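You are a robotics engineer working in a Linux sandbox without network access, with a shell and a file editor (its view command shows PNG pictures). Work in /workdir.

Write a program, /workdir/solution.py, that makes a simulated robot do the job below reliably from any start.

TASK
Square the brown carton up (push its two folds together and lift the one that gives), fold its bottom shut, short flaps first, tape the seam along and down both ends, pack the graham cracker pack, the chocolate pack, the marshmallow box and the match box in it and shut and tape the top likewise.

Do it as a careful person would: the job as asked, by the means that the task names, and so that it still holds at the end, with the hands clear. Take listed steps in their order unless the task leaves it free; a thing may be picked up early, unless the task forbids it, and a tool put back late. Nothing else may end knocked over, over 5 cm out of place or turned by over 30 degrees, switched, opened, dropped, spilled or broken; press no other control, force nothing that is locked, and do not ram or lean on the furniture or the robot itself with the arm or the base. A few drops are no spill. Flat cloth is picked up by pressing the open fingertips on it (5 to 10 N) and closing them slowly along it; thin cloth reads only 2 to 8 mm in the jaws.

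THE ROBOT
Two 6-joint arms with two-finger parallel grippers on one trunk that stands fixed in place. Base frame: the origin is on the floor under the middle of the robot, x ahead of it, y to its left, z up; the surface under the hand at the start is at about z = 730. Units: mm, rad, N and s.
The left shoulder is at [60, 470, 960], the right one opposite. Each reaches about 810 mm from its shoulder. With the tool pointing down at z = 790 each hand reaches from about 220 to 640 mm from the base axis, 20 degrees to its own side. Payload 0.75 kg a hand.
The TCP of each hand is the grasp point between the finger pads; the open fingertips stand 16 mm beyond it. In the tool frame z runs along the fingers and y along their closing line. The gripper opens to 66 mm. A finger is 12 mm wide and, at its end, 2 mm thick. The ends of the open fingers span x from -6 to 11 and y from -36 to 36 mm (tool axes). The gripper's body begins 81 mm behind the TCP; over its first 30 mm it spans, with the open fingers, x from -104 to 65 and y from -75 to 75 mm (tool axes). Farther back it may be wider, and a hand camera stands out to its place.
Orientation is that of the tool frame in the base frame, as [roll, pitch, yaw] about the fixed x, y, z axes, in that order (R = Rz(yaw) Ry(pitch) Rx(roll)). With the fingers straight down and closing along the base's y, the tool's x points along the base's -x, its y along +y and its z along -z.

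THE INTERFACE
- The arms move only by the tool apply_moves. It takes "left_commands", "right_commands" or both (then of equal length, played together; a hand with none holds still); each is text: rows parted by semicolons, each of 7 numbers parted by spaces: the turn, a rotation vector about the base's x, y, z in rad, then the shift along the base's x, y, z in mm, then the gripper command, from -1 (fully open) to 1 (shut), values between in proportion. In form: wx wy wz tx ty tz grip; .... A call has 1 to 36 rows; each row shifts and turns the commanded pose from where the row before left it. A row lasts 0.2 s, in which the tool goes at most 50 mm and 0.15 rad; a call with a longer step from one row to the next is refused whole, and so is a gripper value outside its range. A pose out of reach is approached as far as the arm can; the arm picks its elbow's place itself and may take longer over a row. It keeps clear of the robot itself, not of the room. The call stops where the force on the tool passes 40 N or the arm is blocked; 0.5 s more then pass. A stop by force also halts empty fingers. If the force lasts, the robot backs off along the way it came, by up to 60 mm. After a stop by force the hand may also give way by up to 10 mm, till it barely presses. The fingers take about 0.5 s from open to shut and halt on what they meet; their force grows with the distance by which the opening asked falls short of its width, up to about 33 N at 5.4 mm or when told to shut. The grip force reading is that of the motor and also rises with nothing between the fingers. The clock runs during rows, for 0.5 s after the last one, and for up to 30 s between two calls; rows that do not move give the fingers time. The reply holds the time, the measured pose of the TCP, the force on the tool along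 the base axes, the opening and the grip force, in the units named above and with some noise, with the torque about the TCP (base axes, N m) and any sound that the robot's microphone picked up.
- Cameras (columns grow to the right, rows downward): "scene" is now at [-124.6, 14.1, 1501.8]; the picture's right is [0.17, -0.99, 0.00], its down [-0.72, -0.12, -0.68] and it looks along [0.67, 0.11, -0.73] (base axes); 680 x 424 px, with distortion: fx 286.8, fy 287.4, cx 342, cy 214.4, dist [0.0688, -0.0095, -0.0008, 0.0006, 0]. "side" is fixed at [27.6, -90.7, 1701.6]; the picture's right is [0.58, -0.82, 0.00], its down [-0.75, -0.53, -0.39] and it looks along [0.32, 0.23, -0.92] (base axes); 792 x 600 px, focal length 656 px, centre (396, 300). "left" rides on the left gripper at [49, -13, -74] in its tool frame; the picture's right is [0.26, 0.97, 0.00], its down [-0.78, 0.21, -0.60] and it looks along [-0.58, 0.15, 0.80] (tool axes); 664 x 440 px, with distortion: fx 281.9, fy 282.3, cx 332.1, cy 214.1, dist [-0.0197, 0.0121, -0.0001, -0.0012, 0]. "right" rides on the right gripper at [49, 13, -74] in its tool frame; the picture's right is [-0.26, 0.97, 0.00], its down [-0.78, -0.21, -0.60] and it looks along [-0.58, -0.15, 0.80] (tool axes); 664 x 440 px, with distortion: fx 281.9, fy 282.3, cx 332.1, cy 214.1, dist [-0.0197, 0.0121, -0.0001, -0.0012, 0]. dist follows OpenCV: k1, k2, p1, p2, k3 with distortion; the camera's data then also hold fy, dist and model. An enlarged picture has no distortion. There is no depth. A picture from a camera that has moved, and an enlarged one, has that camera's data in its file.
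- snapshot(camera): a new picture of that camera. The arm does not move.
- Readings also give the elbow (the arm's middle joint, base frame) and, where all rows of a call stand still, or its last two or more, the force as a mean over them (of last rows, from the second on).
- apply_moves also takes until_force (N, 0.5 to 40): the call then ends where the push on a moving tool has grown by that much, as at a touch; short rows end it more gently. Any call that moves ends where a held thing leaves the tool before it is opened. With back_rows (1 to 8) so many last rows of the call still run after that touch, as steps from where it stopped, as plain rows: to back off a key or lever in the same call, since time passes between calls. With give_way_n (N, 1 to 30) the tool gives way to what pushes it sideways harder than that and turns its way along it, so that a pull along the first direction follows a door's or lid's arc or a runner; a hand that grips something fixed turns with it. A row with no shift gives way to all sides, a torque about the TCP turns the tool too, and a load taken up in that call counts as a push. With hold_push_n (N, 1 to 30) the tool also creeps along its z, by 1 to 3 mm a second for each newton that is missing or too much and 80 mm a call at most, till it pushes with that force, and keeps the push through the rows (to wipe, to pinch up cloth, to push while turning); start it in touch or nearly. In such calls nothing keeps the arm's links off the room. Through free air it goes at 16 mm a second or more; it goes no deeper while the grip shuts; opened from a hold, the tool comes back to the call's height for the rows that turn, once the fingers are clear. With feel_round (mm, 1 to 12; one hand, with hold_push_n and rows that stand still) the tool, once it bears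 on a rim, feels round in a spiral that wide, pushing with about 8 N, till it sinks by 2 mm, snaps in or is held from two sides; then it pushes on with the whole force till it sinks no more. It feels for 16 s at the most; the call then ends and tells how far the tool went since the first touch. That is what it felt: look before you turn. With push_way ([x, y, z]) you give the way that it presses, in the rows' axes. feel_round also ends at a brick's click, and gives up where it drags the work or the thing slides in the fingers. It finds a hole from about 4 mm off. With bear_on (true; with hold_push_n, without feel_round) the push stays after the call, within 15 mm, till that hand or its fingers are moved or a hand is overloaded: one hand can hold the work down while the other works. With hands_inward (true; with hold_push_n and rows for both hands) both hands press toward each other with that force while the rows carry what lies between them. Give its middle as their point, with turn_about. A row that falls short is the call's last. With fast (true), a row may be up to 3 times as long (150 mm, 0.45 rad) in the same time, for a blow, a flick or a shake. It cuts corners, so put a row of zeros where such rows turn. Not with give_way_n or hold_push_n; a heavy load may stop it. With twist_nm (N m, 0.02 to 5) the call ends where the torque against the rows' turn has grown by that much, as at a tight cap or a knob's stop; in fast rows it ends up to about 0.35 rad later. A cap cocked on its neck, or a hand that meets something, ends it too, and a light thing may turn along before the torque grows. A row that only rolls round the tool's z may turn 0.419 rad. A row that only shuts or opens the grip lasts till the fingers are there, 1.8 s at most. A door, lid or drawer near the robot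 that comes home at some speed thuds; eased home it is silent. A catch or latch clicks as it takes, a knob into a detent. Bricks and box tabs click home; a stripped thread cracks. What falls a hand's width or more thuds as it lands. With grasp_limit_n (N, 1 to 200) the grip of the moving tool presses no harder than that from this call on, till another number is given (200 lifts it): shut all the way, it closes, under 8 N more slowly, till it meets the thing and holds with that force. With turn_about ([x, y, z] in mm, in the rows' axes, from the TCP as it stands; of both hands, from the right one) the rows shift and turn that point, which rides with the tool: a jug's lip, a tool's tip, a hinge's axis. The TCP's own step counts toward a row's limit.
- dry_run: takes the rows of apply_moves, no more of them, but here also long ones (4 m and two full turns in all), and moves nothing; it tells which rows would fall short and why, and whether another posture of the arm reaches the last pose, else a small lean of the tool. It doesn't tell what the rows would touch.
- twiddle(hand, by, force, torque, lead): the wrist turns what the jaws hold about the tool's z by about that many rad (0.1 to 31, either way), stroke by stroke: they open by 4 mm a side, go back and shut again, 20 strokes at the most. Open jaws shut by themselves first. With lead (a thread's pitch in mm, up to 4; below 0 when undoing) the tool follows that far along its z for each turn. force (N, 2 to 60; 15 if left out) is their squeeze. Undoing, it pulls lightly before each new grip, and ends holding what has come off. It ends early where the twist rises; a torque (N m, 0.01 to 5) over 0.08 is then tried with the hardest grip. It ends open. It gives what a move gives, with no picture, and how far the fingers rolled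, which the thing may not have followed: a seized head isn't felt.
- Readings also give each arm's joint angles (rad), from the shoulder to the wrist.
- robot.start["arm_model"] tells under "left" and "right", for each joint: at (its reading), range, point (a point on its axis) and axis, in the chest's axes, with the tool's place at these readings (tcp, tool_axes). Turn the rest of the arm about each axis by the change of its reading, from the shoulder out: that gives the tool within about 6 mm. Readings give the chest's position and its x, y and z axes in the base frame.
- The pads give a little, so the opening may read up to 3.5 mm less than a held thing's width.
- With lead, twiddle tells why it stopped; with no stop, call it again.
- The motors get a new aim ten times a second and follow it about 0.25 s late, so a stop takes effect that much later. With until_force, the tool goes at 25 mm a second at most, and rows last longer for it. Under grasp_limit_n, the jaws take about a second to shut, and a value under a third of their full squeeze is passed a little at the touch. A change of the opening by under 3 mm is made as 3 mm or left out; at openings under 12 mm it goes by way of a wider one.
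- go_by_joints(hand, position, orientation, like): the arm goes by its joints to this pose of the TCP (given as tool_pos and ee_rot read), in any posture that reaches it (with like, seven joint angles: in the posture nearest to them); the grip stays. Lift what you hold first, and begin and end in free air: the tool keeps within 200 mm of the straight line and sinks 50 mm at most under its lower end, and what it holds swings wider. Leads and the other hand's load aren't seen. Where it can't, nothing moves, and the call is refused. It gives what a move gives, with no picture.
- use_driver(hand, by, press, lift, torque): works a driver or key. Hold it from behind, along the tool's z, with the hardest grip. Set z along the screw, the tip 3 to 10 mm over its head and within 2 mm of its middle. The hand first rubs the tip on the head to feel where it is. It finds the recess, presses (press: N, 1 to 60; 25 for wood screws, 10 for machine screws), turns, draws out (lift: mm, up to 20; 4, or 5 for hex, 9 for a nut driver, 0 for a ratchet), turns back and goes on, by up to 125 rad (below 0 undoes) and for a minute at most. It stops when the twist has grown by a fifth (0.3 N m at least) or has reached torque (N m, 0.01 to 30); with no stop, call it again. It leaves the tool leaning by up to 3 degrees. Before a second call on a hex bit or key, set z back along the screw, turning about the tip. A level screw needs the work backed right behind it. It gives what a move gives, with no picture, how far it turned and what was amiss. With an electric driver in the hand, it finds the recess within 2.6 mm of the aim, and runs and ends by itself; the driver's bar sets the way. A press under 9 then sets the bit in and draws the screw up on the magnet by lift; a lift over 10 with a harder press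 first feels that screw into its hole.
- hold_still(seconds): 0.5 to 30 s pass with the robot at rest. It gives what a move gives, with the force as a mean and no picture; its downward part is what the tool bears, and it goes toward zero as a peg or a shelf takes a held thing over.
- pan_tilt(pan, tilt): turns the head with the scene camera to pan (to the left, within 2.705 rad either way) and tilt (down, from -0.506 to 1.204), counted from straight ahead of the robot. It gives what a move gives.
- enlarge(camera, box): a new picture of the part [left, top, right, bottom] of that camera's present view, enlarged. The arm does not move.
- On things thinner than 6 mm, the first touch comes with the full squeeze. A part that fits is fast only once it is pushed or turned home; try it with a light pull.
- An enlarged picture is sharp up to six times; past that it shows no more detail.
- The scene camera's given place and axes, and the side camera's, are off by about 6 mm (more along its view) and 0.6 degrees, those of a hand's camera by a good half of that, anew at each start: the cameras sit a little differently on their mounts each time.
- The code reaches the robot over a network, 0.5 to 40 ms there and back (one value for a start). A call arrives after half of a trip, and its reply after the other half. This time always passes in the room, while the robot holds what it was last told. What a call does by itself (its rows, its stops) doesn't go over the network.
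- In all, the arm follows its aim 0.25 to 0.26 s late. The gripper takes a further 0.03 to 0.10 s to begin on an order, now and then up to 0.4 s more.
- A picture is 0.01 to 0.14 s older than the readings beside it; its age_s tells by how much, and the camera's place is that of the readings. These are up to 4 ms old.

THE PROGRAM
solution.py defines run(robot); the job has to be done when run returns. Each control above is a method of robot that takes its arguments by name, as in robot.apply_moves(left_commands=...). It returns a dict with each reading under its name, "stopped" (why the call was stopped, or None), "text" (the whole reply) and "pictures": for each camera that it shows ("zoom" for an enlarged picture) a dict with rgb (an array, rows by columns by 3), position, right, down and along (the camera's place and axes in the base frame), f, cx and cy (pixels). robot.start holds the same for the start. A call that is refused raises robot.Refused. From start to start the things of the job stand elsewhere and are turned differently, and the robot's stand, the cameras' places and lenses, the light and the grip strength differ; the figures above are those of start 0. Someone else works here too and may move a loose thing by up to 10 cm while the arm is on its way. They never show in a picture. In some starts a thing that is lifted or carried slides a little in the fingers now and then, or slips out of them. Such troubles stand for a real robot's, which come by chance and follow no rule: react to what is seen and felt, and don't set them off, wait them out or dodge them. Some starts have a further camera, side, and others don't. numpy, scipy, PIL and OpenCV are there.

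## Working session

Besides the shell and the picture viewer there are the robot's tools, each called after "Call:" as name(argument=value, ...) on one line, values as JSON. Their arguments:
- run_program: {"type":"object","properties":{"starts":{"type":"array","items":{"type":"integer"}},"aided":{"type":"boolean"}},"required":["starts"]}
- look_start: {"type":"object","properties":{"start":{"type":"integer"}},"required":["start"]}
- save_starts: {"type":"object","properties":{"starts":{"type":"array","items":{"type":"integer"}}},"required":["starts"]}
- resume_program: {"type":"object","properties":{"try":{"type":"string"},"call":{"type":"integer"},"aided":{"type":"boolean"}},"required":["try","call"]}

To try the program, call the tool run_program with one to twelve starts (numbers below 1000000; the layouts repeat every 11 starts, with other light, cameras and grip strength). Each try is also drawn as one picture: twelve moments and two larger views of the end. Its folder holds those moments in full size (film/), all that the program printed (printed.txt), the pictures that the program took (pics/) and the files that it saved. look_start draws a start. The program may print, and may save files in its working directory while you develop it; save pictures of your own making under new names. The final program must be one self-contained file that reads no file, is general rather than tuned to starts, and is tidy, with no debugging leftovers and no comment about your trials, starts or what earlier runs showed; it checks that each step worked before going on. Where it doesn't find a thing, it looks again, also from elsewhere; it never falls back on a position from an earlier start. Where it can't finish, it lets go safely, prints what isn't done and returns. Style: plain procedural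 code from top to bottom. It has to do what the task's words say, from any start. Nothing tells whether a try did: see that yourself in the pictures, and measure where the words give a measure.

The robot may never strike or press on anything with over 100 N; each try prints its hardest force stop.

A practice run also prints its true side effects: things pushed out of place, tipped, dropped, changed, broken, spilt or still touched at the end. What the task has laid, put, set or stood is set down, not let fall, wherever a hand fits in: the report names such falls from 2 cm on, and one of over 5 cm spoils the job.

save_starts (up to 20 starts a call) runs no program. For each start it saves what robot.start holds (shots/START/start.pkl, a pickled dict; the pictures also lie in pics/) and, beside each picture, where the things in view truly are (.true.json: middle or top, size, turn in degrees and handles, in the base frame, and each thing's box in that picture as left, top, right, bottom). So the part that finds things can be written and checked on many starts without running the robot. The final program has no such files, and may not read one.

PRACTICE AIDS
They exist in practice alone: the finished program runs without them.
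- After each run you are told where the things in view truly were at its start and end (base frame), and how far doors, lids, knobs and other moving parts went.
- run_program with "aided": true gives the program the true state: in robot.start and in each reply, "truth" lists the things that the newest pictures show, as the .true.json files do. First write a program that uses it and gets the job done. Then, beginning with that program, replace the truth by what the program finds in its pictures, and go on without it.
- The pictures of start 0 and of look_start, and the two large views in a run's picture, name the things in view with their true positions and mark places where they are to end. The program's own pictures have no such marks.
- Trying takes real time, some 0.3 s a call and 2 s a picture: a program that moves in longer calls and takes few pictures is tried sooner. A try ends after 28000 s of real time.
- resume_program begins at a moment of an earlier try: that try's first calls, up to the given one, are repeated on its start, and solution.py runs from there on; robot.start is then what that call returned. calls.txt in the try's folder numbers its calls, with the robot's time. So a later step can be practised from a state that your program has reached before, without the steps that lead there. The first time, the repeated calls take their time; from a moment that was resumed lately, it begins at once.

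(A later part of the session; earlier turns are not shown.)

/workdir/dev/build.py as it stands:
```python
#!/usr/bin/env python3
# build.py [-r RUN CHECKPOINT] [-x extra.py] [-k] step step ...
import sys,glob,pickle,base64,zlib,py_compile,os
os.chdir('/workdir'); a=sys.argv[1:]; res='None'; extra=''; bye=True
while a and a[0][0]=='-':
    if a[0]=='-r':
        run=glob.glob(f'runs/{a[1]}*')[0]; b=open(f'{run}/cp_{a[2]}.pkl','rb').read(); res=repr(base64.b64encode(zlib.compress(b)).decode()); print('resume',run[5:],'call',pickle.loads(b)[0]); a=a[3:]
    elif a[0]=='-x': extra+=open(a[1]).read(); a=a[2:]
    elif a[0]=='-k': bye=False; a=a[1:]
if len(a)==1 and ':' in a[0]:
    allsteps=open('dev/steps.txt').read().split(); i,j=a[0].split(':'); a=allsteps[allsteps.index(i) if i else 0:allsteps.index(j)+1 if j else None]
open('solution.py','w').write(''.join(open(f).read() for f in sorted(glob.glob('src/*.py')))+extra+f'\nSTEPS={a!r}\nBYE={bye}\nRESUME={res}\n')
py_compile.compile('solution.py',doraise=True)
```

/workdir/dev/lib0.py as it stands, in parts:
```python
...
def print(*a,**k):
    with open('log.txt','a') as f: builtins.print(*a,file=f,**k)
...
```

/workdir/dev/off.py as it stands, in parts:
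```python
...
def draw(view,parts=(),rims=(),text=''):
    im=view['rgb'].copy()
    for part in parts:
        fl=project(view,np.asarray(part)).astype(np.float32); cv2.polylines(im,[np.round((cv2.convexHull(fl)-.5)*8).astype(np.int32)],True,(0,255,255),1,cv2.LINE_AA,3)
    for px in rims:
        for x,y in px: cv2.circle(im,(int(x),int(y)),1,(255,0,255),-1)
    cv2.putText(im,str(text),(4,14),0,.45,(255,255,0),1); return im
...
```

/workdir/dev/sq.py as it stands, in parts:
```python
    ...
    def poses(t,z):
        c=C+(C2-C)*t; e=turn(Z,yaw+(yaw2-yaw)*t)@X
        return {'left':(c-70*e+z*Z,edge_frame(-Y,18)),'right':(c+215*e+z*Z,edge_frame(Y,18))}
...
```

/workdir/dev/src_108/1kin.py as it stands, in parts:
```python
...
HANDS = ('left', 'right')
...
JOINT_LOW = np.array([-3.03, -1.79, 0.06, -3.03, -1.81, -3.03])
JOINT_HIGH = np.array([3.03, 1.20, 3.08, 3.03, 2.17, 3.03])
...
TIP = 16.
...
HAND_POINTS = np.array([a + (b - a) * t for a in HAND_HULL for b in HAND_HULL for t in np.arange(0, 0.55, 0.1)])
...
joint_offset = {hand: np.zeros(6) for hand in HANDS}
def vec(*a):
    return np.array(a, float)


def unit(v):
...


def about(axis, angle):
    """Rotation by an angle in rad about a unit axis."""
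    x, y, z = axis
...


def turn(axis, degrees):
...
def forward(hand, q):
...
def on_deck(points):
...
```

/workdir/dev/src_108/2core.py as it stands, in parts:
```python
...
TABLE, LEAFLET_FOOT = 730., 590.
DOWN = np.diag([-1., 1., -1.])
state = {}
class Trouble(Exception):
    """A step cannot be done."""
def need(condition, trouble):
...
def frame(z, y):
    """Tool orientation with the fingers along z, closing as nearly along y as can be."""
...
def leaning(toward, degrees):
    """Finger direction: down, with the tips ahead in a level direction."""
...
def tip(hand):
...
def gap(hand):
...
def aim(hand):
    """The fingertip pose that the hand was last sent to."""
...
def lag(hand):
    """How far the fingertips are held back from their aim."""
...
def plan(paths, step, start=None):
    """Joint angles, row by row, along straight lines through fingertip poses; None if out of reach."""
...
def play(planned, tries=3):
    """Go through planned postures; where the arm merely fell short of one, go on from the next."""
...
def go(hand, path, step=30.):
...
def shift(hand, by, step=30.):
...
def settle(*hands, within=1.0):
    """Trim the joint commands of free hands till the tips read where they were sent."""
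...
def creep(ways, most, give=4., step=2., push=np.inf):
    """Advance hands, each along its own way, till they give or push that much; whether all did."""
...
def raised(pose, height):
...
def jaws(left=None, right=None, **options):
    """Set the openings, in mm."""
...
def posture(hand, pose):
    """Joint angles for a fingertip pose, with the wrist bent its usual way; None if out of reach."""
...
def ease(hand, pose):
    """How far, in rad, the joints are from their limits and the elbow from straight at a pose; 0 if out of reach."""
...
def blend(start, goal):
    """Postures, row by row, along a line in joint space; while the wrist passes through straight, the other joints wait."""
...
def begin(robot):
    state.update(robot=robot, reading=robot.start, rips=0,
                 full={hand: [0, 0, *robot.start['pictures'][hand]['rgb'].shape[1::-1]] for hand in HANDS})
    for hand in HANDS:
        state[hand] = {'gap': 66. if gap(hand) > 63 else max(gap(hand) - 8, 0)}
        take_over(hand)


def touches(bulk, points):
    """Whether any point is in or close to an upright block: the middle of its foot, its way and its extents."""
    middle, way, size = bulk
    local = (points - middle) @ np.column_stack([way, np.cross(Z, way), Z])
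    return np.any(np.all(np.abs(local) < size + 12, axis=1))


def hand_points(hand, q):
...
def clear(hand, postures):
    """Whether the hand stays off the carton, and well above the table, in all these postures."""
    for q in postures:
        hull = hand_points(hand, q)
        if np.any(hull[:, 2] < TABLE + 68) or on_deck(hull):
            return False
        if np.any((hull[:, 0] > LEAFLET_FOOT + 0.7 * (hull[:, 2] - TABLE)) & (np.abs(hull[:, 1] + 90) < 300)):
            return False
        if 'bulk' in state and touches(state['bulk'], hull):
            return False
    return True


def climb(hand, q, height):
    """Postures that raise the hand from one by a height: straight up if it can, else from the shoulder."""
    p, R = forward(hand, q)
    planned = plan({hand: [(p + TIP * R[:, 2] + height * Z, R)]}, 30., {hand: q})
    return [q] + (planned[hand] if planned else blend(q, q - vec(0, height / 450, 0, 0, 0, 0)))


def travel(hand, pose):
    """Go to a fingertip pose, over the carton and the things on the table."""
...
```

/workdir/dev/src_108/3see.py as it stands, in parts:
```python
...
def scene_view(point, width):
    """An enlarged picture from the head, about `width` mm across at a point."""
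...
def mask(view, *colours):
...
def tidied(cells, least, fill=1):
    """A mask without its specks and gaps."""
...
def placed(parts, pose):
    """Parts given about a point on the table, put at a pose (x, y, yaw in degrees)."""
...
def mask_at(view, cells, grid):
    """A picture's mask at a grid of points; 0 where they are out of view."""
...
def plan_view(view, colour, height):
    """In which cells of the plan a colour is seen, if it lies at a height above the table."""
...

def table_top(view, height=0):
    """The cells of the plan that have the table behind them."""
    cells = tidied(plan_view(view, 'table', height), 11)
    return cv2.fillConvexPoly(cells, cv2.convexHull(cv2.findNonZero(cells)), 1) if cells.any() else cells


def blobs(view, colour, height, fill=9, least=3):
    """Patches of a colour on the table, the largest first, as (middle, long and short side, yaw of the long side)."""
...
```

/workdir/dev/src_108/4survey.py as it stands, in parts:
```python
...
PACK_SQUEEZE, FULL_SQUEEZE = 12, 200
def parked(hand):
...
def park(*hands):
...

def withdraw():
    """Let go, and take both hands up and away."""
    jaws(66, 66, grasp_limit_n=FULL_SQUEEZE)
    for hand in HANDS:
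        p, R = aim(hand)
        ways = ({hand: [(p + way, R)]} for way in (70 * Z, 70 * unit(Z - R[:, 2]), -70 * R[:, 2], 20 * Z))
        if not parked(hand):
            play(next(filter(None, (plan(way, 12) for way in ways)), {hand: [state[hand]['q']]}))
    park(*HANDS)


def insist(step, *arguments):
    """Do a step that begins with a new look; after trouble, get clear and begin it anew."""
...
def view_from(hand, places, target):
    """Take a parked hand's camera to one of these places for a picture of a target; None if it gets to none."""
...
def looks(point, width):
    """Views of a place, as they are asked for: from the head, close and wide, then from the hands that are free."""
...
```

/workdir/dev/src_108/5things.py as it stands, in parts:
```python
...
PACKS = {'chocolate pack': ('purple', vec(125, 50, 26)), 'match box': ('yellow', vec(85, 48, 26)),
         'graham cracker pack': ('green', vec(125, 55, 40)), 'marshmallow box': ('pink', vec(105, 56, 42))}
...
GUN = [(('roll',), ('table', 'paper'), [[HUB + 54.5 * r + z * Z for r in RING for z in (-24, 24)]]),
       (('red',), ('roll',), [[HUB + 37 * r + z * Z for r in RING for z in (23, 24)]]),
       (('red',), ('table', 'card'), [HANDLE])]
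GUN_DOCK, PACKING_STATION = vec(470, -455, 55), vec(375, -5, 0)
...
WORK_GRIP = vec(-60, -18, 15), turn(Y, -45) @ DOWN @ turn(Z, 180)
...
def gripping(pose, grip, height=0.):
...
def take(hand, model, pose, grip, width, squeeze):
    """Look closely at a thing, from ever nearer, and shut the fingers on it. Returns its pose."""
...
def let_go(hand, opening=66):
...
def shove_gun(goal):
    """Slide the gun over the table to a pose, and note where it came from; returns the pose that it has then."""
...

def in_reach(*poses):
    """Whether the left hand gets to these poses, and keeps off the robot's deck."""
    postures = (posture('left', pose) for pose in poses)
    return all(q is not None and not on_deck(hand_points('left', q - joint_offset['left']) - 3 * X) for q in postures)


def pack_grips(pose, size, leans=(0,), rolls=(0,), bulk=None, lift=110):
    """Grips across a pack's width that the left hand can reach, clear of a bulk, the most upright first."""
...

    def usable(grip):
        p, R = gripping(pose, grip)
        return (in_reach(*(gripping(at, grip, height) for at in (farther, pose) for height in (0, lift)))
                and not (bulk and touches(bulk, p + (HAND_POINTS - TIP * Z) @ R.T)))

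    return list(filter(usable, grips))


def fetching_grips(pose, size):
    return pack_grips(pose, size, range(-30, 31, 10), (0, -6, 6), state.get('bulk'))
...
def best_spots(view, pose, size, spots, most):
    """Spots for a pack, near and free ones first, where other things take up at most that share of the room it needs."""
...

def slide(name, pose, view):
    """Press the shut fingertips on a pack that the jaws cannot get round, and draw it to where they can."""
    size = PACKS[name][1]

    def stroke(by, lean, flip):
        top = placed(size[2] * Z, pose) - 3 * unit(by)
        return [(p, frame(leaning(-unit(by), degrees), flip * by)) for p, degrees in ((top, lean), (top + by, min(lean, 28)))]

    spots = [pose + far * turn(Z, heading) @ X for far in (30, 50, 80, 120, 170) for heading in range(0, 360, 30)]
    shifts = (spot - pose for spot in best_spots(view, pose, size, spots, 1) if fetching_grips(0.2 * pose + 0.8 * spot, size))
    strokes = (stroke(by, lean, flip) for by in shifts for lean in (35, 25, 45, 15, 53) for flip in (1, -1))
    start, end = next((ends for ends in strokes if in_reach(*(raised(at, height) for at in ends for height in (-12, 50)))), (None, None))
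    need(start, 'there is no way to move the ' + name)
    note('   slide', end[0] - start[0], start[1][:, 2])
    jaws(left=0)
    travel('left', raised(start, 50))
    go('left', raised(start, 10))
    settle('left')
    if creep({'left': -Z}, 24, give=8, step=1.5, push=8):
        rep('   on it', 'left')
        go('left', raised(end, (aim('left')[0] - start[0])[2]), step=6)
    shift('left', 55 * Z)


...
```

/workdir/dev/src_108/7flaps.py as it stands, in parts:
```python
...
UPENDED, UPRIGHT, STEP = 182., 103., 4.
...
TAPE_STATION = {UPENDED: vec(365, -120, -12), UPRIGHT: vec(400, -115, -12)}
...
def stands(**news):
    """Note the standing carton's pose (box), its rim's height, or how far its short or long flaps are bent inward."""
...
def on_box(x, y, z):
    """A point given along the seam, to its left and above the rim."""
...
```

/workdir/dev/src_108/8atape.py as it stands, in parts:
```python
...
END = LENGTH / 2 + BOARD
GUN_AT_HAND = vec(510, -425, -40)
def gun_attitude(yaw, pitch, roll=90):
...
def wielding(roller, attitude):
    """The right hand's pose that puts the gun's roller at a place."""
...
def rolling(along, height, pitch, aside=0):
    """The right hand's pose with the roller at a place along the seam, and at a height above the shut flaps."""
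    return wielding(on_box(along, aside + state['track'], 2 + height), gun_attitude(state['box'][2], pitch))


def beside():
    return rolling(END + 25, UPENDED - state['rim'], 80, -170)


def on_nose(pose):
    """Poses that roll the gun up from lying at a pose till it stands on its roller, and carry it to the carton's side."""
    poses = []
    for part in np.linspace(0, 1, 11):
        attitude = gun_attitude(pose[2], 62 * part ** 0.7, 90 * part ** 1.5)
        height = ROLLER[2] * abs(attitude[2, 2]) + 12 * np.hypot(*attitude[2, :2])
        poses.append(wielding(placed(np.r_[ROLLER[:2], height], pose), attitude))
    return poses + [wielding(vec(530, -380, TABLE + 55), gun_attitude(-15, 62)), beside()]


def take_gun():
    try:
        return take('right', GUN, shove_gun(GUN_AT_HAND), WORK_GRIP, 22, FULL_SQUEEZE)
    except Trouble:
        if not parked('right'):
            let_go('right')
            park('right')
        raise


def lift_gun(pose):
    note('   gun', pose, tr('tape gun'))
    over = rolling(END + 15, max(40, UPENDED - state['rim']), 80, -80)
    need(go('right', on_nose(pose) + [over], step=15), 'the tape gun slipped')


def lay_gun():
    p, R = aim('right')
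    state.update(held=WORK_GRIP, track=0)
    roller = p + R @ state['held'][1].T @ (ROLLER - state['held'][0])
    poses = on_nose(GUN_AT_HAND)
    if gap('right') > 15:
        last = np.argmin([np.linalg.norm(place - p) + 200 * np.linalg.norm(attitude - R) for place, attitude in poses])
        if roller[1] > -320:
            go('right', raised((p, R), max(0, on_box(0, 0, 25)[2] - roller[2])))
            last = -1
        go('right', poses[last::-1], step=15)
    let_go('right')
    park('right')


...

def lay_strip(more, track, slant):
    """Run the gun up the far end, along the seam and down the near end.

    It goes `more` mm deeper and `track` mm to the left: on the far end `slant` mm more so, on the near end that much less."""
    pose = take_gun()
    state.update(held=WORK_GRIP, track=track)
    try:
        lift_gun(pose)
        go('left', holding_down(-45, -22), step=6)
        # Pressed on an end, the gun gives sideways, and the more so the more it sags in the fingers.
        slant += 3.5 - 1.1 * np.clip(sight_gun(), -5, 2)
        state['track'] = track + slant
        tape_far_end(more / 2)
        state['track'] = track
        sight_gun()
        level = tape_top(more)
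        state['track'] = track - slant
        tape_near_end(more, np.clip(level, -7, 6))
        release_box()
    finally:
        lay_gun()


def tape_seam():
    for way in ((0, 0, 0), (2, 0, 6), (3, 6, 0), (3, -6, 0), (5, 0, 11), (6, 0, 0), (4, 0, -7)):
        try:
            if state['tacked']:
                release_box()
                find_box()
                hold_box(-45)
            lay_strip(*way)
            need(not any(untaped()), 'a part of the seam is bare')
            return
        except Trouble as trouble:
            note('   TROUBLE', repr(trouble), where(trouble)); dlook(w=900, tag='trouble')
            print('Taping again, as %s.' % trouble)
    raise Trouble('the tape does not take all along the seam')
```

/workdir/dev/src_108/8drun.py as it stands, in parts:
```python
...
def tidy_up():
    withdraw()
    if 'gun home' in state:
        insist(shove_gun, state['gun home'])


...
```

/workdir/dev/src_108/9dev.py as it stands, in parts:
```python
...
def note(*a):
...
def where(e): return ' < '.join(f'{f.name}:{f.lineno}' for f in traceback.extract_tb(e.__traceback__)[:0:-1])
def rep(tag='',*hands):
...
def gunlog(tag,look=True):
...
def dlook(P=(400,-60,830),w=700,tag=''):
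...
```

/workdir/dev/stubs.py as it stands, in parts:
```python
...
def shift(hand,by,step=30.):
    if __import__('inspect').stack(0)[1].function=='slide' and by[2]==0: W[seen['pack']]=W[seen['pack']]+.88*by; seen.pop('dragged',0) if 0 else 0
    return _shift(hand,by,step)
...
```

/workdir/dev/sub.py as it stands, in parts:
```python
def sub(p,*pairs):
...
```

View /workdir/pics/m.png

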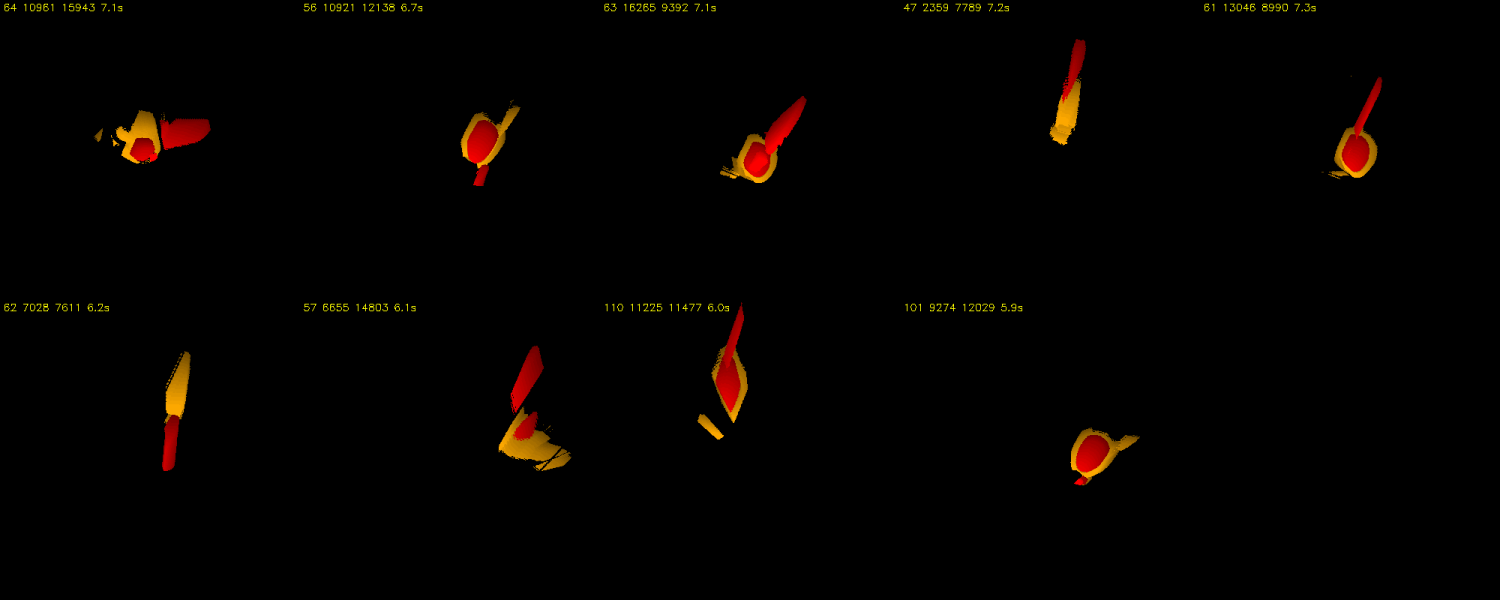

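```bash
cd /workdir && cat dev/sub.py && grep -n "withdraw\|in_reach\|touches(\|shove_gun\|table_top" src/*.py | grep -v "^src/9" && cat > /tmp/e1.py <<'E'
exec(open('/workdir/dev/sub.py').read())
sub('src/2core.py',
('''def touches(bulk, points):
    """Whether any point is in or close to an upright block: the middle of its foot, its way and its extents."""
    middle, way, size = bulk
    local = (points - middle) @ np.column_stack([way, np.cross(Z, way), Z])
    return np.any(np.all(np.abs(local) < size + 12, axis=1))
''','''def touching(bulk, points):
    """Which points are in or close to an upright block: the middle of its foot, its way and its extents."""
    middle, way, size = bulk
    local = (points - middle) @ np.column_stack([way, np.cross(Z, way), Z])
    return np.all(np.abs(local) < size + 12, axis=1)
'''),
("'bulk' in state and touches(state['bulk'], hull)","'bulk' in state and touching(state['bulk'], hull).any()"),
('''def climb(hand, q, height):''','''def in_reach(hand, poses, bulks=()):
    """Whether a hand gets to these poses, and keeps off the robot's deck and off some bulks."""
    postures = (posture(hand, pose) for pose in poses)
    return all(q is not None and not on_deck(hand_points(hand, q - joint_offset[hand]) - 3 * X)
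               and not any(touching(bulk, hand_points(hand, q)).any() for bulk in bulks if bulk) for q in postures)


def climb(hand, q, height):'''))
sub('src/3see.py',
('''def table_top(view, height=0):
    """The cells of the plan that have the table behind them."""
    cells = tidied(plan_view(view, 'table', height), 11)
    return cv2.fillConvexPoly(cells, cv2.convexHull(cv2.findNonZero(cells)), 1) if cells.any() else cells
''','''def spanned(cells):
    """The convex hull of a mask's larger patches."""
    cells = tidied(cells, 11)
    return cv2.fillConvexPoly(cells, cv2.convexHull(cv2.findNonZero(cells)), 1) if cells.any() else cells


def table_top(view, height=0):
    """The cells of the plan that have the table behind them."""
    return spanned(plan_view(view, 'table', height))
'''))
sub('src/4survey.py',
('''def withdraw():
    """Let go, and take both hands up and away."""
    jaws(66, 66, grasp_limit_n=FULL_SQUEEZE)
    for hand in HANDS:
''','''def withdraw(*hands):
    """Let go, and take hands up and away."""
    jaws(**dict.fromkeys(hands, 66), grasp_limit_n=FULL_SQUEEZE)
    for hand in hands:
'''),
('''{hand: [state[hand]['q']]}))
    park(*HANDS)''','''{hand: [state[hand]['q']]}))
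    park(*hands)'''),
("            withdraw()\n","            withdraw(*HANDS)\n"))
sub('src/5things.py',
('''def in_reach(*poses):
    """Whether the left hand gets to these poses, and keeps off the robot's deck."""
    postures = (posture('left', pose) for pose in poses)
    return all(q is not None and not on_deck(hand_points('left', q - joint_offset['left']) - 3 * X) for q in postures)


''',''),
('''

    def usable(grip):
        p, R = gripping(pose, grip)
        return (in_reach(*(gripping(at, grip, height) for at in (farther, pose) for height in (0, lift)))
                and not (bulk and touches(bulk, p + (HAND_POINTS - TIP * Z) @ R.T)))

    return list(filter(usable, grips))
''','''
    return [grip for grip in grips if in_reach('left', [gripping(pose, grip)], [bulk])
            and in_reach('left', [gripping(pose, grip, lift), gripping(farther, grip), gripping(farther, grip, lift)])]
'''),
('''def slide(name, pose, view):
    """Press the shut fingertips on a pack that the jaws cannot get round, and draw it to where they can."""
    size = PACKS[name][1]

    def stroke(by, lean, flip):
        top = placed(size[2] * Z, pose) - 3 * unit(by)
        return [(p, frame(leaning(-unit(by), degrees), flip * by)) for p, degrees in ((top, lean), (top + by, min(lean, 28)))]

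    spots = [pose + far * turn(Z, heading) @ X for far in (30, 50, 80, 120, 170) for heading in range(0, 360, 30)]
    shifts = (spot - pose for spot in best_spots(view, pose, size, spots, 1) if fetching_grips(0.2 * pose + 0.8 * spot, size))
    strokes = (stroke(by, lean, flip) for by in shifts for lean in (35, 25, 45, 15, 53) for flip in (1, -1))
    start, end = next((ends for ends in strokes if in_reach(*(raised(at, height) for at in ends for height in (-12, 50)))), (None, None))
    need(start, 'there is no way to move the ' + name)
    note('   slide', end[0] - start[0], start[1][:, 2])
    jaws(left=0)
    travel('left', raised(start, 50))
    go('left', raised(start, 10))
    settle('left')
    if creep({'left': -Z}, 24, give=8, step=1.5, push=8):
        rep('   on it', 'left')
        go('left', raised(end, (aim('left')[0] - start[0])[2]), step=6)
    shift('left', 55 * Z)
''','''def draw(hand, top, shifts, doubt=0, bulks=()):
    """Press the shut fingertips on a thing, whose top may be off by a doubt in height, and draw it by the first shift in reach."""
    def stroke(by, lean, flip):
        ends = (top, lean), (top + by, min(lean, 28))
        return [(p - 3 * unit(by), frame(leaning(-unit(by), degrees), flip * by)) for p, degrees in ends]

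    strokes = (stroke(by, lean, flip) for by in shifts for lean in (35, 25, 45, 15, 53) for flip in (1, -1))
    start, end = next((ends for ends in strokes if in_reach(hand, [raised(at, height) for at in ends for height in (-12 - doubt, 50)], bulks)),
                      (None, None))
    need(start, 'a thing lies out of reach')
    note('   slide', end[0] - start[0], start[1][:, 2])
    jaws(**{hand: 0})
    travel(hand, raised(start, 50))
    go(hand, raised(start, 10 + doubt))
    settle(hand)
    if creep({hand: -Z}, 24 + 2 * doubt, give=8, step=1.5, push=8):
        rep('   on it', hand)
        go(hand, raised(end, (aim(hand)[0] - start[0])[2]), step=6)
    shift(hand, 55 * Z)


def slide(name, pose, view):
    """Draw a pack that the jaws cannot get round to where they can."""
    size = PACKS[name][1]
    spots = [pose + far * turn(Z, heading) @ X for far in (30, 50, 80, 120, 170) for heading in range(0, 360, 30)]
    shifts = (spot - pose for spot in best_spots(view, pose, size, spots, 1) if fetching_grips(0.2 * pose + 0.8 * spot, size))
    draw('left', placed(size[2] * Z, pose), shifts)
'''))
sub('src/8drun.py',("    withdraw()\n","    withdraw(*HANDS)\n"),("insist(shove_gun, state['gun home'])","bring_gun(state['gun home'])"))
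sub('src/8atape.py',
("gun_attitude(state['box'][2], pitch))\n\n\ndef beside():\n    return rolling(END + 25, UPENDED - state['rim'], 80, -170)\n","gun_attitude(state['box'][2], pitch))\n"),
('''    """Poses that roll the gun up from lying at a pose till it stands on its roller, and carry it to the carton's side."""''',
 '''    """Poses that roll the gun up from lying at a pose till it leans on its roller, and carry it to the carton's side."""'''),
("62 * part ** 0.7, 90 * part ** 1.5","48 * part ** 0.7, 70 * part ** 1.5"),
("    return poses + [wielding(vec(530, -380, TABLE + 55), gun_attitude(-15, 62)), beside()]\n",
 "    beside = on_box(END + 25, -180, 2 + UPENDED - state['rim'])\n    return poses + [wielding(vec(530, -380, TABLE + 55), gun_attitude(-12, 48, 70)), wielding(beside, gun_attitude(-8, 50, 80))]\n"),
('''def take_gun():
    try:
        return take('right', GUN, shove_gun(GUN_AT_HAND), WORK_GRIP, 22, FULL_SQUEEZE)
    except Trouble:
        if not parked('right'):
            let_go('right')
            park('right')
        raise


def lift_gun(pose):
''','''def lift_gun(pose):
    pose = take('right', GUN, pose, WORK_GRIP, 22, FULL_SQUEEZE)
'''),
("    if gap('right') > 15:\n        last","    if 15 < gap('right') < 30:\n        last"),
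("        go('right', poses[last::-1], step=15)\n    let_go('right')\n    park('right')\n","        go('right', poses[last::-1], step=15)\n    withdraw('right')\n"),
("def lay_strip(more, track, slant):","def lay_strip(pose, more, track, slant):"),
('''"""Run the gun up the far end, along the seam and down the near end.''','''"""Take the gun from where it lies, and run it up the far end, along the seam and down the near end.'''),
("    pose = take_gun()\n    state.update","    state.update"),
("        try:\n            if state['tacked']:","        pose = bring_gun(GUN_AT_HAND)\n        try:\n            if state['tacked']:"),
("lay_strip(*way)","lay_strip(pose, *way)"))
E
python3 /tmp/e1.py; grep -n "withdraw\|in_reach\|touches(\|beside()" src/*.py | grep -v "^src/9"
```

```text
def sub(p,*pairs):
    p='/workdir/'+p; s=open(p).read()
    for a,b in pairs:
        assert s.count(a)==1,(p,a,s.count(a))
        s=s.replace(a,b)
    open(p,'w').write(s)
src/2core.py:266:def touches(bulk, points):
src/2core.py:286:        if 'bulk' in state and touches(state['bulk'], hull):
src/3see.py:207:def table_top(view, height=0):
src/3see.py:215:    cells = tidied(tidied(plan_view(view, colour, height) & table_top(view, height), 3, fill), least)
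src/4survey.py:22:def withdraw():
src/4survey.py:41:            withdraw()
src/4survey.py:115:    state['edge'] = np.median(PLAN[0, table_top(overview)[np.abs(PLAN[:, 0, 1] + 60) < 200].argmax(axis=1), 0])
src/5things.py:103:def shove_gun(goal):
src/5things.py:119:def in_reach(*poses):
src/5things.py:134:        return (in_reach(*(gripping(at, grip, height) for at in (farther, pose) for height in (0, lift)))
src/5things.py:135:                and not (bulk and touches(bulk, p + (HAND_POINTS - TIP * Z) @ R.T)))
src/5things.py:169:    start, end = next((ends for ends in strokes if in_reach(*(raised(at, height) for at in ends for height in (-12, 50)))), (None, None))
src/5things.py:244:    insist(shove_gun, GUN_DOCK)
src/8atape.py:40:        return take('right', GUN, shove_gun(GUN_AT_HAND), WORK_GRIP, 22, FULL_SQUEEZE)
src/8drun.py:6:    withdraw()
src/8drun.py:8:        insist(shove_gun, state['gun home'])
src/2core.py:291:def in_reach(hand, poses, bulks=()):
src/4survey.py:22:def withdraw(*hands):
src/4survey.py:41:            withdraw(*HANDS)
src/5things.py:125:    return [grip for grip in grips if in_reach('left', [gripping(pose, grip)], [bulk])
src/5things.py:126:            and in_reach('left', [gripping(pose, grip, lift), gripping(farther, grip), gripping(farther, grip, lift)])]
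src/5things.py:154:    start, end = next((ends for ends in strokes if in_reach(hand, [raised(at, height) for at in ends for height in (-12 - doubt, 50)], bulks)),
src/8atape.py:53:    withdraw('right')
src/8drun.py:6:    withdraw(*HANDS)
```

```bash
cd /workdir && sed -i 's/^def draw(hand, top/def tow(hand, top/; s/    draw(.left., placed(size/    tow('"'left'"', placed(size/' src/5things.py && git --version >/dev/null 2>&1; mv src/8atape.py src/8btape.py; mv src/8bturn.py src/8cturn.py; mv src/8cpack.py src/8dpack.py; mv src/8drun.py src/8erun.py; cat > src/8aretrieve.py <<'E'


# ---------------------------------------------------------------- getting the gun back after a fall

SPACE = np.stack(np.meshgrid(np.arange(180, 960, 4.), np.arange(-740, 60, 4.), TABLE + np.arange(6, 140, 6.)), axis=-1).reshape(200, -1, 3)
# The fallen gun is drawn toward a free place, and laid down there with its nose at a spot and its handle along a yaw.
FREE_PLACE, NOSE_SPOT, LAYING_YAW = vec(450, -440, TABLE), vec(530, -330, TABLE), 62


def carved(views, *colours):
    """The points over the table that have these colours in two views, and bare table or paper behind them in none."""
    seen = sum(mask_at(view, tidied(mask(view, *colours), 3) & spanned(mask(view, 'table')), SPACE) for view in views)
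    free = sum(mask_at(view, tidied(mask(view, 'table', 'paper'), 3), SPACE) for view in views)
    return SPACE[(seen > 1) & (free == 0) & ~touching(state['bulk'], SPACE)]


def see_fallen_gun():
    """The top of the gun's roll and the points of its handle's free half, whichever way up it lies."""
    views = list(looks(vec(560, -380, TABLE), 750))[1:]
    rough = next((middle for view in views for middle, *_ in blobs(view, 'red', 35)), None)
    need(rough is not None, 'the tape gun is not in sight')
    for back, aside in ((0, 0), (0, 220), (220, 60)):
        places = [vec(np.clip(rough[0] - back, 260, most), min(rough[1] - aside, -300), 1030) for most in (620, 540, 460, 380)]
        views.append(view_from('right', places, np.r_[rough, TABLE + 35]))
    red, body = (carved(list(filter(None, views)), *colours) for colours in (('red',), ('red', 'roll')))
    top = np.r_[rough, 0]
    for radius in (250, 130, 100, 80, 65, 65):
        roll = body[np.linalg.norm((body - top)[:, :2], axis=1) < radius]
        need(len(roll) > 200, 'the tape gun cannot be made out')
        top = np.r_[roll[:, :2].mean(axis=0), np.percentile(roll[:, 2], 92)]
    far = np.linalg.norm(red - roll.mean(axis=0), axis=1)
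    note('   fallen', len(views), 'top', top, len(roll), 'handle', ((far > 105) & (far < 215)).sum(), 'call', CALLS[0], gun_truth())
    return top, red[(far > 105) & (far < 215)]


def handle_pinch(top, handle):
    """A pose to pinch the handle's end in and the level way from there along the handle; None for both if out of reach."""
    if len(handle) < 100:
        return None, None
    middle = handle.mean(axis=0)
    way = np.r_[np.linalg.svd((handle - middle)[:, :2], full_matrices=False)[2][0], 0]
    way *= np.sign(way @ (top - middle))
    along = (handle - middle) @ way
    end = handle[along < np.percentile(along, 2) + 48].mean(axis=0)
    end[2] = max(end[2] - 18, TABLE + 6)
    roll = np.r_[top[:2], TABLE], way, vec(50, 50, top[2] - TABLE)
    poses = ((end, frame(leaning(way, lean), flip * np.cross(way, Z))) for flip in (1, -1) for lean in (0, 15, -15, 30))
    reachable = (pose for pose in poses if in_reach('right', [pose, raised(pose, 90)], [state['bulk'], roll]))
    return next(reachable, None), way


def lay_flat(spin, on_edge):
    """Stand the hanging gun on its nose, and tilt it over onto its plate; spin is the tool's roll that turns its face up."""
    way = turn(Z, LAYING_YAW) @ X
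    axis = np.cross(way, Z)
    R = turn(axis, 15) @ turn(Z, LAYING_YAW) @ DOWN @ turn(Z, spin)
    goal = posture('right', (NOSE_SPOT + 285 * Z - 50 * way, R))
    need(play({'right': blend(state['right']['q'], goal)}) and creep({'right': -Z}, 75, give=7, step=4), 'the tape gun does not come down')
    p = tip('right')
    rep('   stood', 'right')
    nose = p + R[:, 2] * (p[2] - TABLE) / -R[2, 2] - 29 * way
    last, most = (56, 56) if on_edge else (69, 35)
    go('right', [(nose + turn(axis, tilt) @ (p - nose), turn(axis, min(tilt, most)) @ R) for tilt in np.linspace(0, last, 9)], step=10)
    rep('   laid', 'right'); dlook((480, -420, 780), 700)
    jaws(right=66)
    shift('right', 15 * Z - 45 * aim('right')[1][:, 2], step=10)


def retrieve_gun():
    """Draw a fallen gun nearer, or hang it by its handle and lay it down the right way up."""
    top, handle = see_fallen_gun()
    pinch, way = handle_pinch(top, handle)
    if pinch is None:
        toward = unit(np.r_[(FREE_PLACE - top)[:2], 0])
        return tow('right', top + 10 * toward, [170 * turn(Z, aside) @ toward for aside in (0, 30, -30, 60, -60)], 15, [state['bulk']])
    note('   pinch', pinch[0], 'way', np.degrees(np.arctan2(way[1], way[0])), 'tool', pinch[1][:, 2] * 100, 'offset', np.cross(way, top - pinch[0])[2])
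    travel('right', raised(pinch, 90))
    go('right', raised(pinch, 45))
    settle('right')
    need(go('right', pinch, step=6) and lag('right')[2] > -7, 'the fingers came down on something')
    jaws(right=0, grasp_limit_n=8)
    rep('   pinched', 'right'); dlook((550, -420, 780), 800)
    need(17 < gap('right') < 40, 'the fingers missed the handle')
    on_edge, face_up = gap('right') > 28.5, np.cross(way, top - pinch[0])[2] > 0
    hanging = [(FREE_PLACE + 320 * Z, frame(leaning(way, lean), pinch[1][:, 1])) for lean in (0, -15, 0)]
    need(go('right', hanging, step=12), 'the tape gun slipped')
    jaws(right=0, grasp_limit_n=FULL_SQUEEZE)
    rep('   hangs', 'right'); dlook((450, -420, 880), 700)
    lay_flat(90 if on_edge else 180 * (face_up == (pinch[1][:, 0] @ way > 0)), on_edge)


def bring_gun(goal):
    """Get the gun to lie at a pose, from wherever it is; returns the pose that it has then."""
    for step in [lambda: shove_gun(goal), retrieve_gun] * 6 + [lambda: shove_gun(goal)]:
        try:
            pose = step()
            if pose is not None:
                return pose
        except Trouble as trouble:
            note('   TROUBLE', repr(trouble), where(trouble))
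            print('Going after the tape gun, as %s.' % trouble)
        withdraw('right')
    raise Trouble('the tape gun cannot be got back')
E
cat >> src/9dev.py <<'E'
def gun_truth():
    for n,t in state.get('now',{}).items():
        if n.endswith('tape gun') and 'handles' in t: return t['centre'],t['yaw'],t['tilt'],t['handles'][0]
E
cat > dev/x_drop.py <<'E'

def PRETEND():
    insist(shove_gun,GUN_DOCK); stands(box=TAPE_STATION[UPENDED]+vec(10,0,0),rim=UPENDED,short=90,long=90)
def DROP(frac=None):
    rng=np.random.default_rng(int(abs(joint_offset['left'][3])*1e7)+CALLS[0])
    frac=rng.uniform(0,1) if frac is None else frac
    pose=take('right',GUN,bring_gun(GUN_AT_HAND),WORK_GRIP,22,FULL_SQUEEZE); state.update(held=WORK_GRIP,track=0)
    poses=on_nose(pose)
    if go('right',poses[:-2],step=15):
        pl=plan({'right':poses[-2:]+[rolling(END+15,max(40,UPENDED-state['rim']),80,-80)]},15)['right']
        n=1+int(frac*(len(pl)-1)); ok=play({'right':pl[:n]})
        note('DROP at row',n,'of',len(pl),ok); gunlog('before drop',False)
    jaws(right=66); state['robot'].hold_still(seconds=1.5)
    withdraw('right'); scene_view(vec(560,-380,TABLE),1100); note('   REST',gun_truth(),'call',CALLS[0])
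def BACK(): note('   BACK',bring_gun(GUN_AT_HAND),'call',CALLS[0],'t',state['reading']['t'])
E
cat > /tmp/k3.py <<'E'
exec(open('/workdir/dev/off.py').read())
np.set_printoptions(precision=2)
def note(*a): pass
stands(box=TAPE_STATION[UPENDED]+vec(10,0,0),rim=UPENDED,short=90,long=90)
# laying paths
way = turn(Z, LAYING_YAW) @ X; axis = np.cross(way, Z)
for spin,edge in ((0,0),(180,0),(90,1)):
  for H in (235,255,275):
    R = turn(axis, 15) @ turn(Z, LAYING_YAW) @ DOWN @ turn(Z, spin)
    st=(NOSE_SPOT + 285 * Z - 50 * way, R); goal=posture('right',st)
    p=st[0]-(285-H)*Z; nose = p + R[:, 2] * (p[2] - TABLE) / -R[2, 2] - 29 * way
    last, most = (56, 56) if edge else (69, 35)
    path=[(nose + turn(axis, tilt) @ (p - nose), turn(axis, min(tilt, most)) @ R) for tilt in np.linspace(0, last, 9)]
    path.append((path[-1][0]+15*Z-45*path[-1][1][:,2],path[-1][1])); path.append(raised(path[-1],70))
    pl=plan({'right':path},10,{'right':goal})
    if not pl: print(spin,H,'fail',goal); continue
    Q=np.array(pl['right'])
    print(spin,H,goal,'nose',nose,'end',path[-3][0],'margin %.2f'%min((Q-JOINT_LOW).min(),(JOINT_HIGH-Q).min()),'low %.0f'%(min(hand_points('right',q)[:,2].min() for q in Q)-TABLE))
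# pinch -> hang -> blend
bad=0;tot=0;none=0;lo=999;ymax=-999
for x in range(260,700,60):
  for y in range(-620,-260,70):
    for yaw in range(0,360,30):
        w=turn(Z,yaw)@X; end=vec(x,y,TABLE+29); top=end+160*w+24*Z
        if top[1]>-270 or top[0]<250: continue
        handle=np.array([end+t*w+s*np.cross(Z,w) for t in range(-25,60,2) for s in (-8,0,8)])
        pinch,wy=handle_pinch(top,handle); tot+=1
        if pinch is None: none+=1; continue
        hanging = [(FREE_PLACE + 320 * Z, frame(leaning(wy, lean), pinch[1][:, 1])) for lean in (0, -15, 0)]
        pl=plan({'right':[pinch]+hanging},12,{'right':posture('right',raised(pinch,90))})
        if not pl: bad+=1; print('bad',x,y,yaw,posture('right',pinch)); continue
        for spin in (0,90,180):
            R = turn(axis, 15) @ turn(Z, LAYING_YAW) @ DOWN @ turn(Z, spin)
            for q in blend(pl['right'][-1],posture('right',(NOSE_SPOT + 285 * Z - 50 * way, R))):
                p,R_=forward('right',q); e=p+(16+275)*R_[:,2]; lo=min(lo,e[2]-TABLE); ymax=max(ymax,e[1])
print(tot,none,bad,lo,ymax)
E
python3 -W ignore /tmp/k3.py | tail -40
```

```text
180 275 [0.11 0.22 1.41 0.22 1.37 2.14] nose [ 527.51 -334.69  730.  ] end [ 399.46 -575.51  786.83] margin 0.64 low 52
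90 235 [0.11 0.22 1.41 0.22 1.37 0.57] nose [ 522.47 -344.16  730.  ] end [ 422.09 -532.95  833.25] margin 0.58 low 67
90 255 [0.11 0.22 1.41 0.22 1.37 0.57] nose [ 524.99 -339.42  730.  ] end [ 415.42 -545.5   839.99] margin 0.56 low 74
90 275 [0.11 0.22 1.41 0.22 1.37 0.57] nose [ 527.51 -334.69  730.  ] end [ 408.74 -558.05  846.73] margin 0.53 low 80
bad 260 -620 0 [-0.53  0.37  2.32 -0.21  0.69  2.78]
bad 260 -550 0 [-0.3   0.32  2.42 -0.13  0.65  2.95]
bad 260 -410 0 [ 0.23  0.31  2.44  0.1   0.64 -3.  ]
bad 260 -340 0 [ 0.47  0.35  2.35  0.19  0.68 -2.83]
bad 320 -620 0 [-0.52  0.35  2.3   0.    0.49  2.62]
bad 320 -550 0 [-0.3   0.3   2.41  0.    0.43  2.84]
bad 320 -410 0 [ 0.23  0.29  2.43  0.    0.42 -2.91]
bad 320 -340 0 [ 0.47  0.33  2.34  0.    0.47 -2.68]
bad 380 -620 0 [-0.44  0.45  2.1   0.    0.6   2.7 ]
bad 380 -550 0 [-0.25  0.4   2.19  0.    0.55  2.9 ]
bad 380 -410 0 [ 0.19  0.39  2.21  0.    0.54 -2.96]
bad 380 -340 0 [ 0.39  0.43  2.13  0.    0.58 -2.75]
bad 440 -620 0 [-0.38  0.56  1.86  0.    0.72  2.76]
bad 440 -550 0 [-0.21  0.52  1.95  0.    0.67  2.93]
bad 440 -410 0 [ 0.16  0.51  1.97  0.    0.67 -2.98]
bad 440 -340 0 [ 0.33  0.55  1.89  0.    0.7  -2.81]
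bad 500 -620 0 [-0.33  0.69  1.59  0.    0.86  2.81]
bad 500 -550 0 [-0.18  0.65  1.68  0.    0.81  2.96]
bad 500 -410 0 [ 0.14  0.64  1.7   0.    0.8  -3.01]
bad 500 -340 0 [ 0.29  0.68  1.62  0.    0.84 -2.85]
bad 560 -620 0 [-0.29  0.85  1.27  0.    1.02  2.85]
bad 560 -550 0 [-0.16  0.8   1.36  0.    0.97  2.98]
bad 560 -410 0 [ 0.12  0.8   1.38  0.    0.97 -3.02]
bad 560 -340 0 [ 0.25  0.83  1.3   0.    1.01 -2.89]
bad 560 -270 0 [ 0.38  0.91  1.15  0.    1.08 -2.76]
bad 620 -620 0 [-0.26  1.08  0.8   0.    1.26  2.88]
bad 620 -550 0 [-0.14  1.01  0.94  0.    1.19  3.  ]
bad 620 -410 0 [ 0.12  0.82  1.36 -0.05  0.7  -2.99]
bad 620 -340 0 [ 0.23  1.06  0.85  0.    1.24 -2.91]
bad 620 -270 0 [ 0.34  1.18  0.6   0.    1.36 -2.8 ]
bad 680 -620 0 [-0.26  1.12  0.75  0.08  1.02  2.85]
bad 680 -550 0 [-0.14  1.05  0.9   0.05  0.94  2.98]
bad 680 -410 0 [ 0.11  1.03  0.92 -0.03  0.93 -3.02]
bad 680 -340 0 [ 0.23  1.09  0.8  -0.07  0.99 -2.88]
bad 680 -270 0 [ 0.37  1.    1.06 -0.33  0.61 -2.54]
420 34 35 19.37039777050643 -311.30337510663423
```

```bash
cd /workdir && cat > /tmp/e2.py <<'E'
exec(open('/workdir/dev/sub.py').read())
sub('src/8aretrieve.py',
("    reachable = (pose for pose in poses if in_reach(","    reachable = (pose for pose in poses if ease('right', pose) > 0.1 and in_reach("),
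("    hanging = [(FREE_PLACE + 320 * Z, frame(leaning(way, lean), pinch[1][:, 1])) for lean in (0, -15, 0)]",
 "    swing = about(Z, -state['right']['q'][0])\n    hanging = [(FREE_PLACE + 325 * Z, swing @ frame(leaning(way, lean), pinch[1][:, 1])) for lean in (0, -15, 0)]"),
("NOSE_SPOT + 285 * Z - 50 * way","NOSE_SPOT + 295 * Z - 50 * way"),("creep({'right': -Z}, 75,","creep({'right': -Z}, 88,"),("(56, 56) if on_edge","(60, 60) if on_edge"))
sub('../tmp/k3.py',("hanging = [(FREE_PLACE + 320 * Z, frame(","hanging = [(FREE_PLACE + 325 * Z, about(Z,-posture('right',pinch)[0])@frame("),("(56, 56)","(60, 60)"))
E
python3 /tmp/e2.py; sed -i 's/285/295/g' /tmp/k3.py; python3 -W ignore /tmp/k3.py | tail -22; cat >> dev/stubs.py <<'E'
def true_gun(): return None
E
python3 dev/build.py : && python3 -W ignore dev/mock.py all
```

```text
0 235 [ 0.11  0.22  1.38  0.22  1.4  -0.99] nose [ 522.47 -344.16  730.  ] end [ 413.76 -548.61  782.5 ] margin 0.47 low 53
0 255 [ 0.11  0.22  1.38  0.22  1.4  -0.99] nose [ 524.99 -339.42  730.  ] end [ 406.61 -562.06  784.67] margin 0.47 low 55
0 275 [ 0.11  0.22  1.38  0.22  1.4  -0.99] nose [ 527.51 -334.69  730.  ] end [ 399.46 -575.51  786.83] margin 0.47 low 57
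180 235 [0.11 0.22 1.38 0.22 1.4  2.15] nose [ 522.47 -344.16  730.  ] end [ 413.76 -548.61  782.5 ] margin 0.64 low 47
180 255 [0.11 0.22 1.38 0.22 1.4  2.15] nose [ 524.99 -339.42  730.  ] end [ 406.61 -562.06  784.67] margin 0.64 low 50
180 275 [0.11 0.22 1.38 0.22 1.4  2.15] nose [ 527.51 -334.69  730.  ] end [ 399.46 -575.51  786.83] margin 0.64 low 52
90 235 [0.11 0.22 1.38 0.22 1.4  0.58] nose [ 522.47 -344.16  730.  ] end [ 418.95 -538.85  818.08] margin 0.49 low 43
90 255 [0.11 0.22 1.38 0.22 1.4  0.58] nose [ 524.99 -339.42  730.  ] end [ 412.08 -551.77  823.44] margin 0.50 low 48
90 275 [0.11 0.22 1.38 0.22 1.4  0.58] nose [ 527.51 -334.69  730.  ] end [ 405.21 -564.7   828.8 ] margin 0.50 low 54
bad 560 -550 0 [-0.18  0.67  1.66  0.09  0.55  2.89]
bad 620 -550 0 [-0.18  0.74  1.62  0.32  0.28  2.68]
bad 680 -550 0 [-0.16  0.9   1.28  0.18  0.45  2.84]
420 47 3 29.37039777050643 -311.30337510663423
0 ok 478 moves 1088.2 s
   tight: take/l r584 j0.15 d36; carry/l r594 j0.14 d38; fold_short/r r588 j0.27 d204; set_upright/r r589 j0.24 d15; stow/l r594 j0.15 d85;
1 ok 462 moves 1055.2 s
   tight: take/l r584 j0.11 d96; carry/l r594 j0.13 d85; fold_short/r r588 j0.27 d204; set_upright/r r589 j0.24 d15; stow/l r594 j0.15 d85;
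Trying again, as the marshmallow box does not stay where it is put.
Trying again, as the marshmallow box does not stay where it is put.
Trying again, as the marshmallow box does not stay where it is put.
2 ["FAILED Trouble('the marshmallow box does not stay where it is put') fetch:1017 < insist:709 < make_room:1023 < <module>:1"] 240 moves 509.4 s
   tight:
3 ok 477 moves 1067.3 s
   tight: take/l r584 j0.11 d58; carry/l r594 j0.09 d58; fold_short/r r588 j0.27 d204; set_upright/r r589 j0.24 d15; stow/l r594 j0.10 d85;
4 ok 477 moves 1070.5 s
   tight: take/l r583 j0.15 d46; carry/l r594 j0.09 d46; fold_short/r r588 j0.27 d204; set_upright/r r589 j0.24 d15; stow/l r594 j0.10 d85;
Trying again, as the graham cracker pack does not stay where it is put.
Trying again, as the graham cracker pack does not stay where it is put.
Trying again, as the graham cracker pack does not stay where it is put.
5 ["FAILED Trouble('the graham cracker pack does not stay where it is put') fetch:1017 < insist:709 < make_room:1023 < <module>:1"] 209 moves 359.7 s
   tight: tow/l r358 j0.59 d15;
6 ok 463 moves 1049.5 s
   tight: carry/l r594 j0.14 d29; fold_short/r r588 j0.27 d204; set_upright/r r589 j0.24 d15; stow/l r594 j0.15 d85;
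7 ok 463 moves 1052.5 s
   tight: take/l r586 j0.13 d25; carry/l r594 j0.09 d38; fold_short/r r588 j0.27 d204; set_upright/r r589 j0.24 d15; stow/l r594 j0.10 d85;
8 ok 448 moves 1032.0 s
   tight: fold_short/r r588 j0.27 d204; set_upright/r r589 j0.24 d15; carry/l r594 j0.14 d38; stow/l r594 j0.15 d85;
9 ok 464 moves 1044.8 s
   tight: take/l r584 j0.11 d31; carry/l r594 j0.13 d38; fold_short/r r588 j0.27 d204; set_upright/r r589 j0.24 d15; stow/l r594 j0.15 d85;
10 ok 462 moves 1044.0 s
   tight: take/l r572 j0.12 d55; carry/l r594 j0.02 d55; relay/l r588 j0.05 d324; fold_short/r r588 j0.27 d204; set_upright/r r589 j0.24 d15; stow/l r594 j0.15 d85;
```

```bash
cd /workdir && sed -i "s/function=='slide'/function=='tow'/g" dev/stubs.py && python3 -W ignore dev/mock.py 2 5 | cut -c1-150; python3 dev/build.py -x dev/x_drop.py survey PRETEND DROP BACK 'DROP()' 'BACK()' 'DROP(*[])' 'BACK(*[])' && python3 -W ignore dev/mock.py 8
```

```text
2 ok 499 moves 1111.3 s
   tight: carry/l r594 j0.09 d85; drag/l r580 j0.07 d120; fold_short/r r588 j0.27 d204; set_upright/r r589 j0.24 d15; stow/l r594 j0.10 d85;
5 ok 468 moves 1062.0 s
   tight: tow/l r358 j0.59 d15; carry/l r594 j0.14 d25; fold_short/r r588 j0.27 d204; set_upright/r r589 j0.24 d15; stow/l r594 j0.15 d85;
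8 ok 98 moves 249.6 s
   tight:
```

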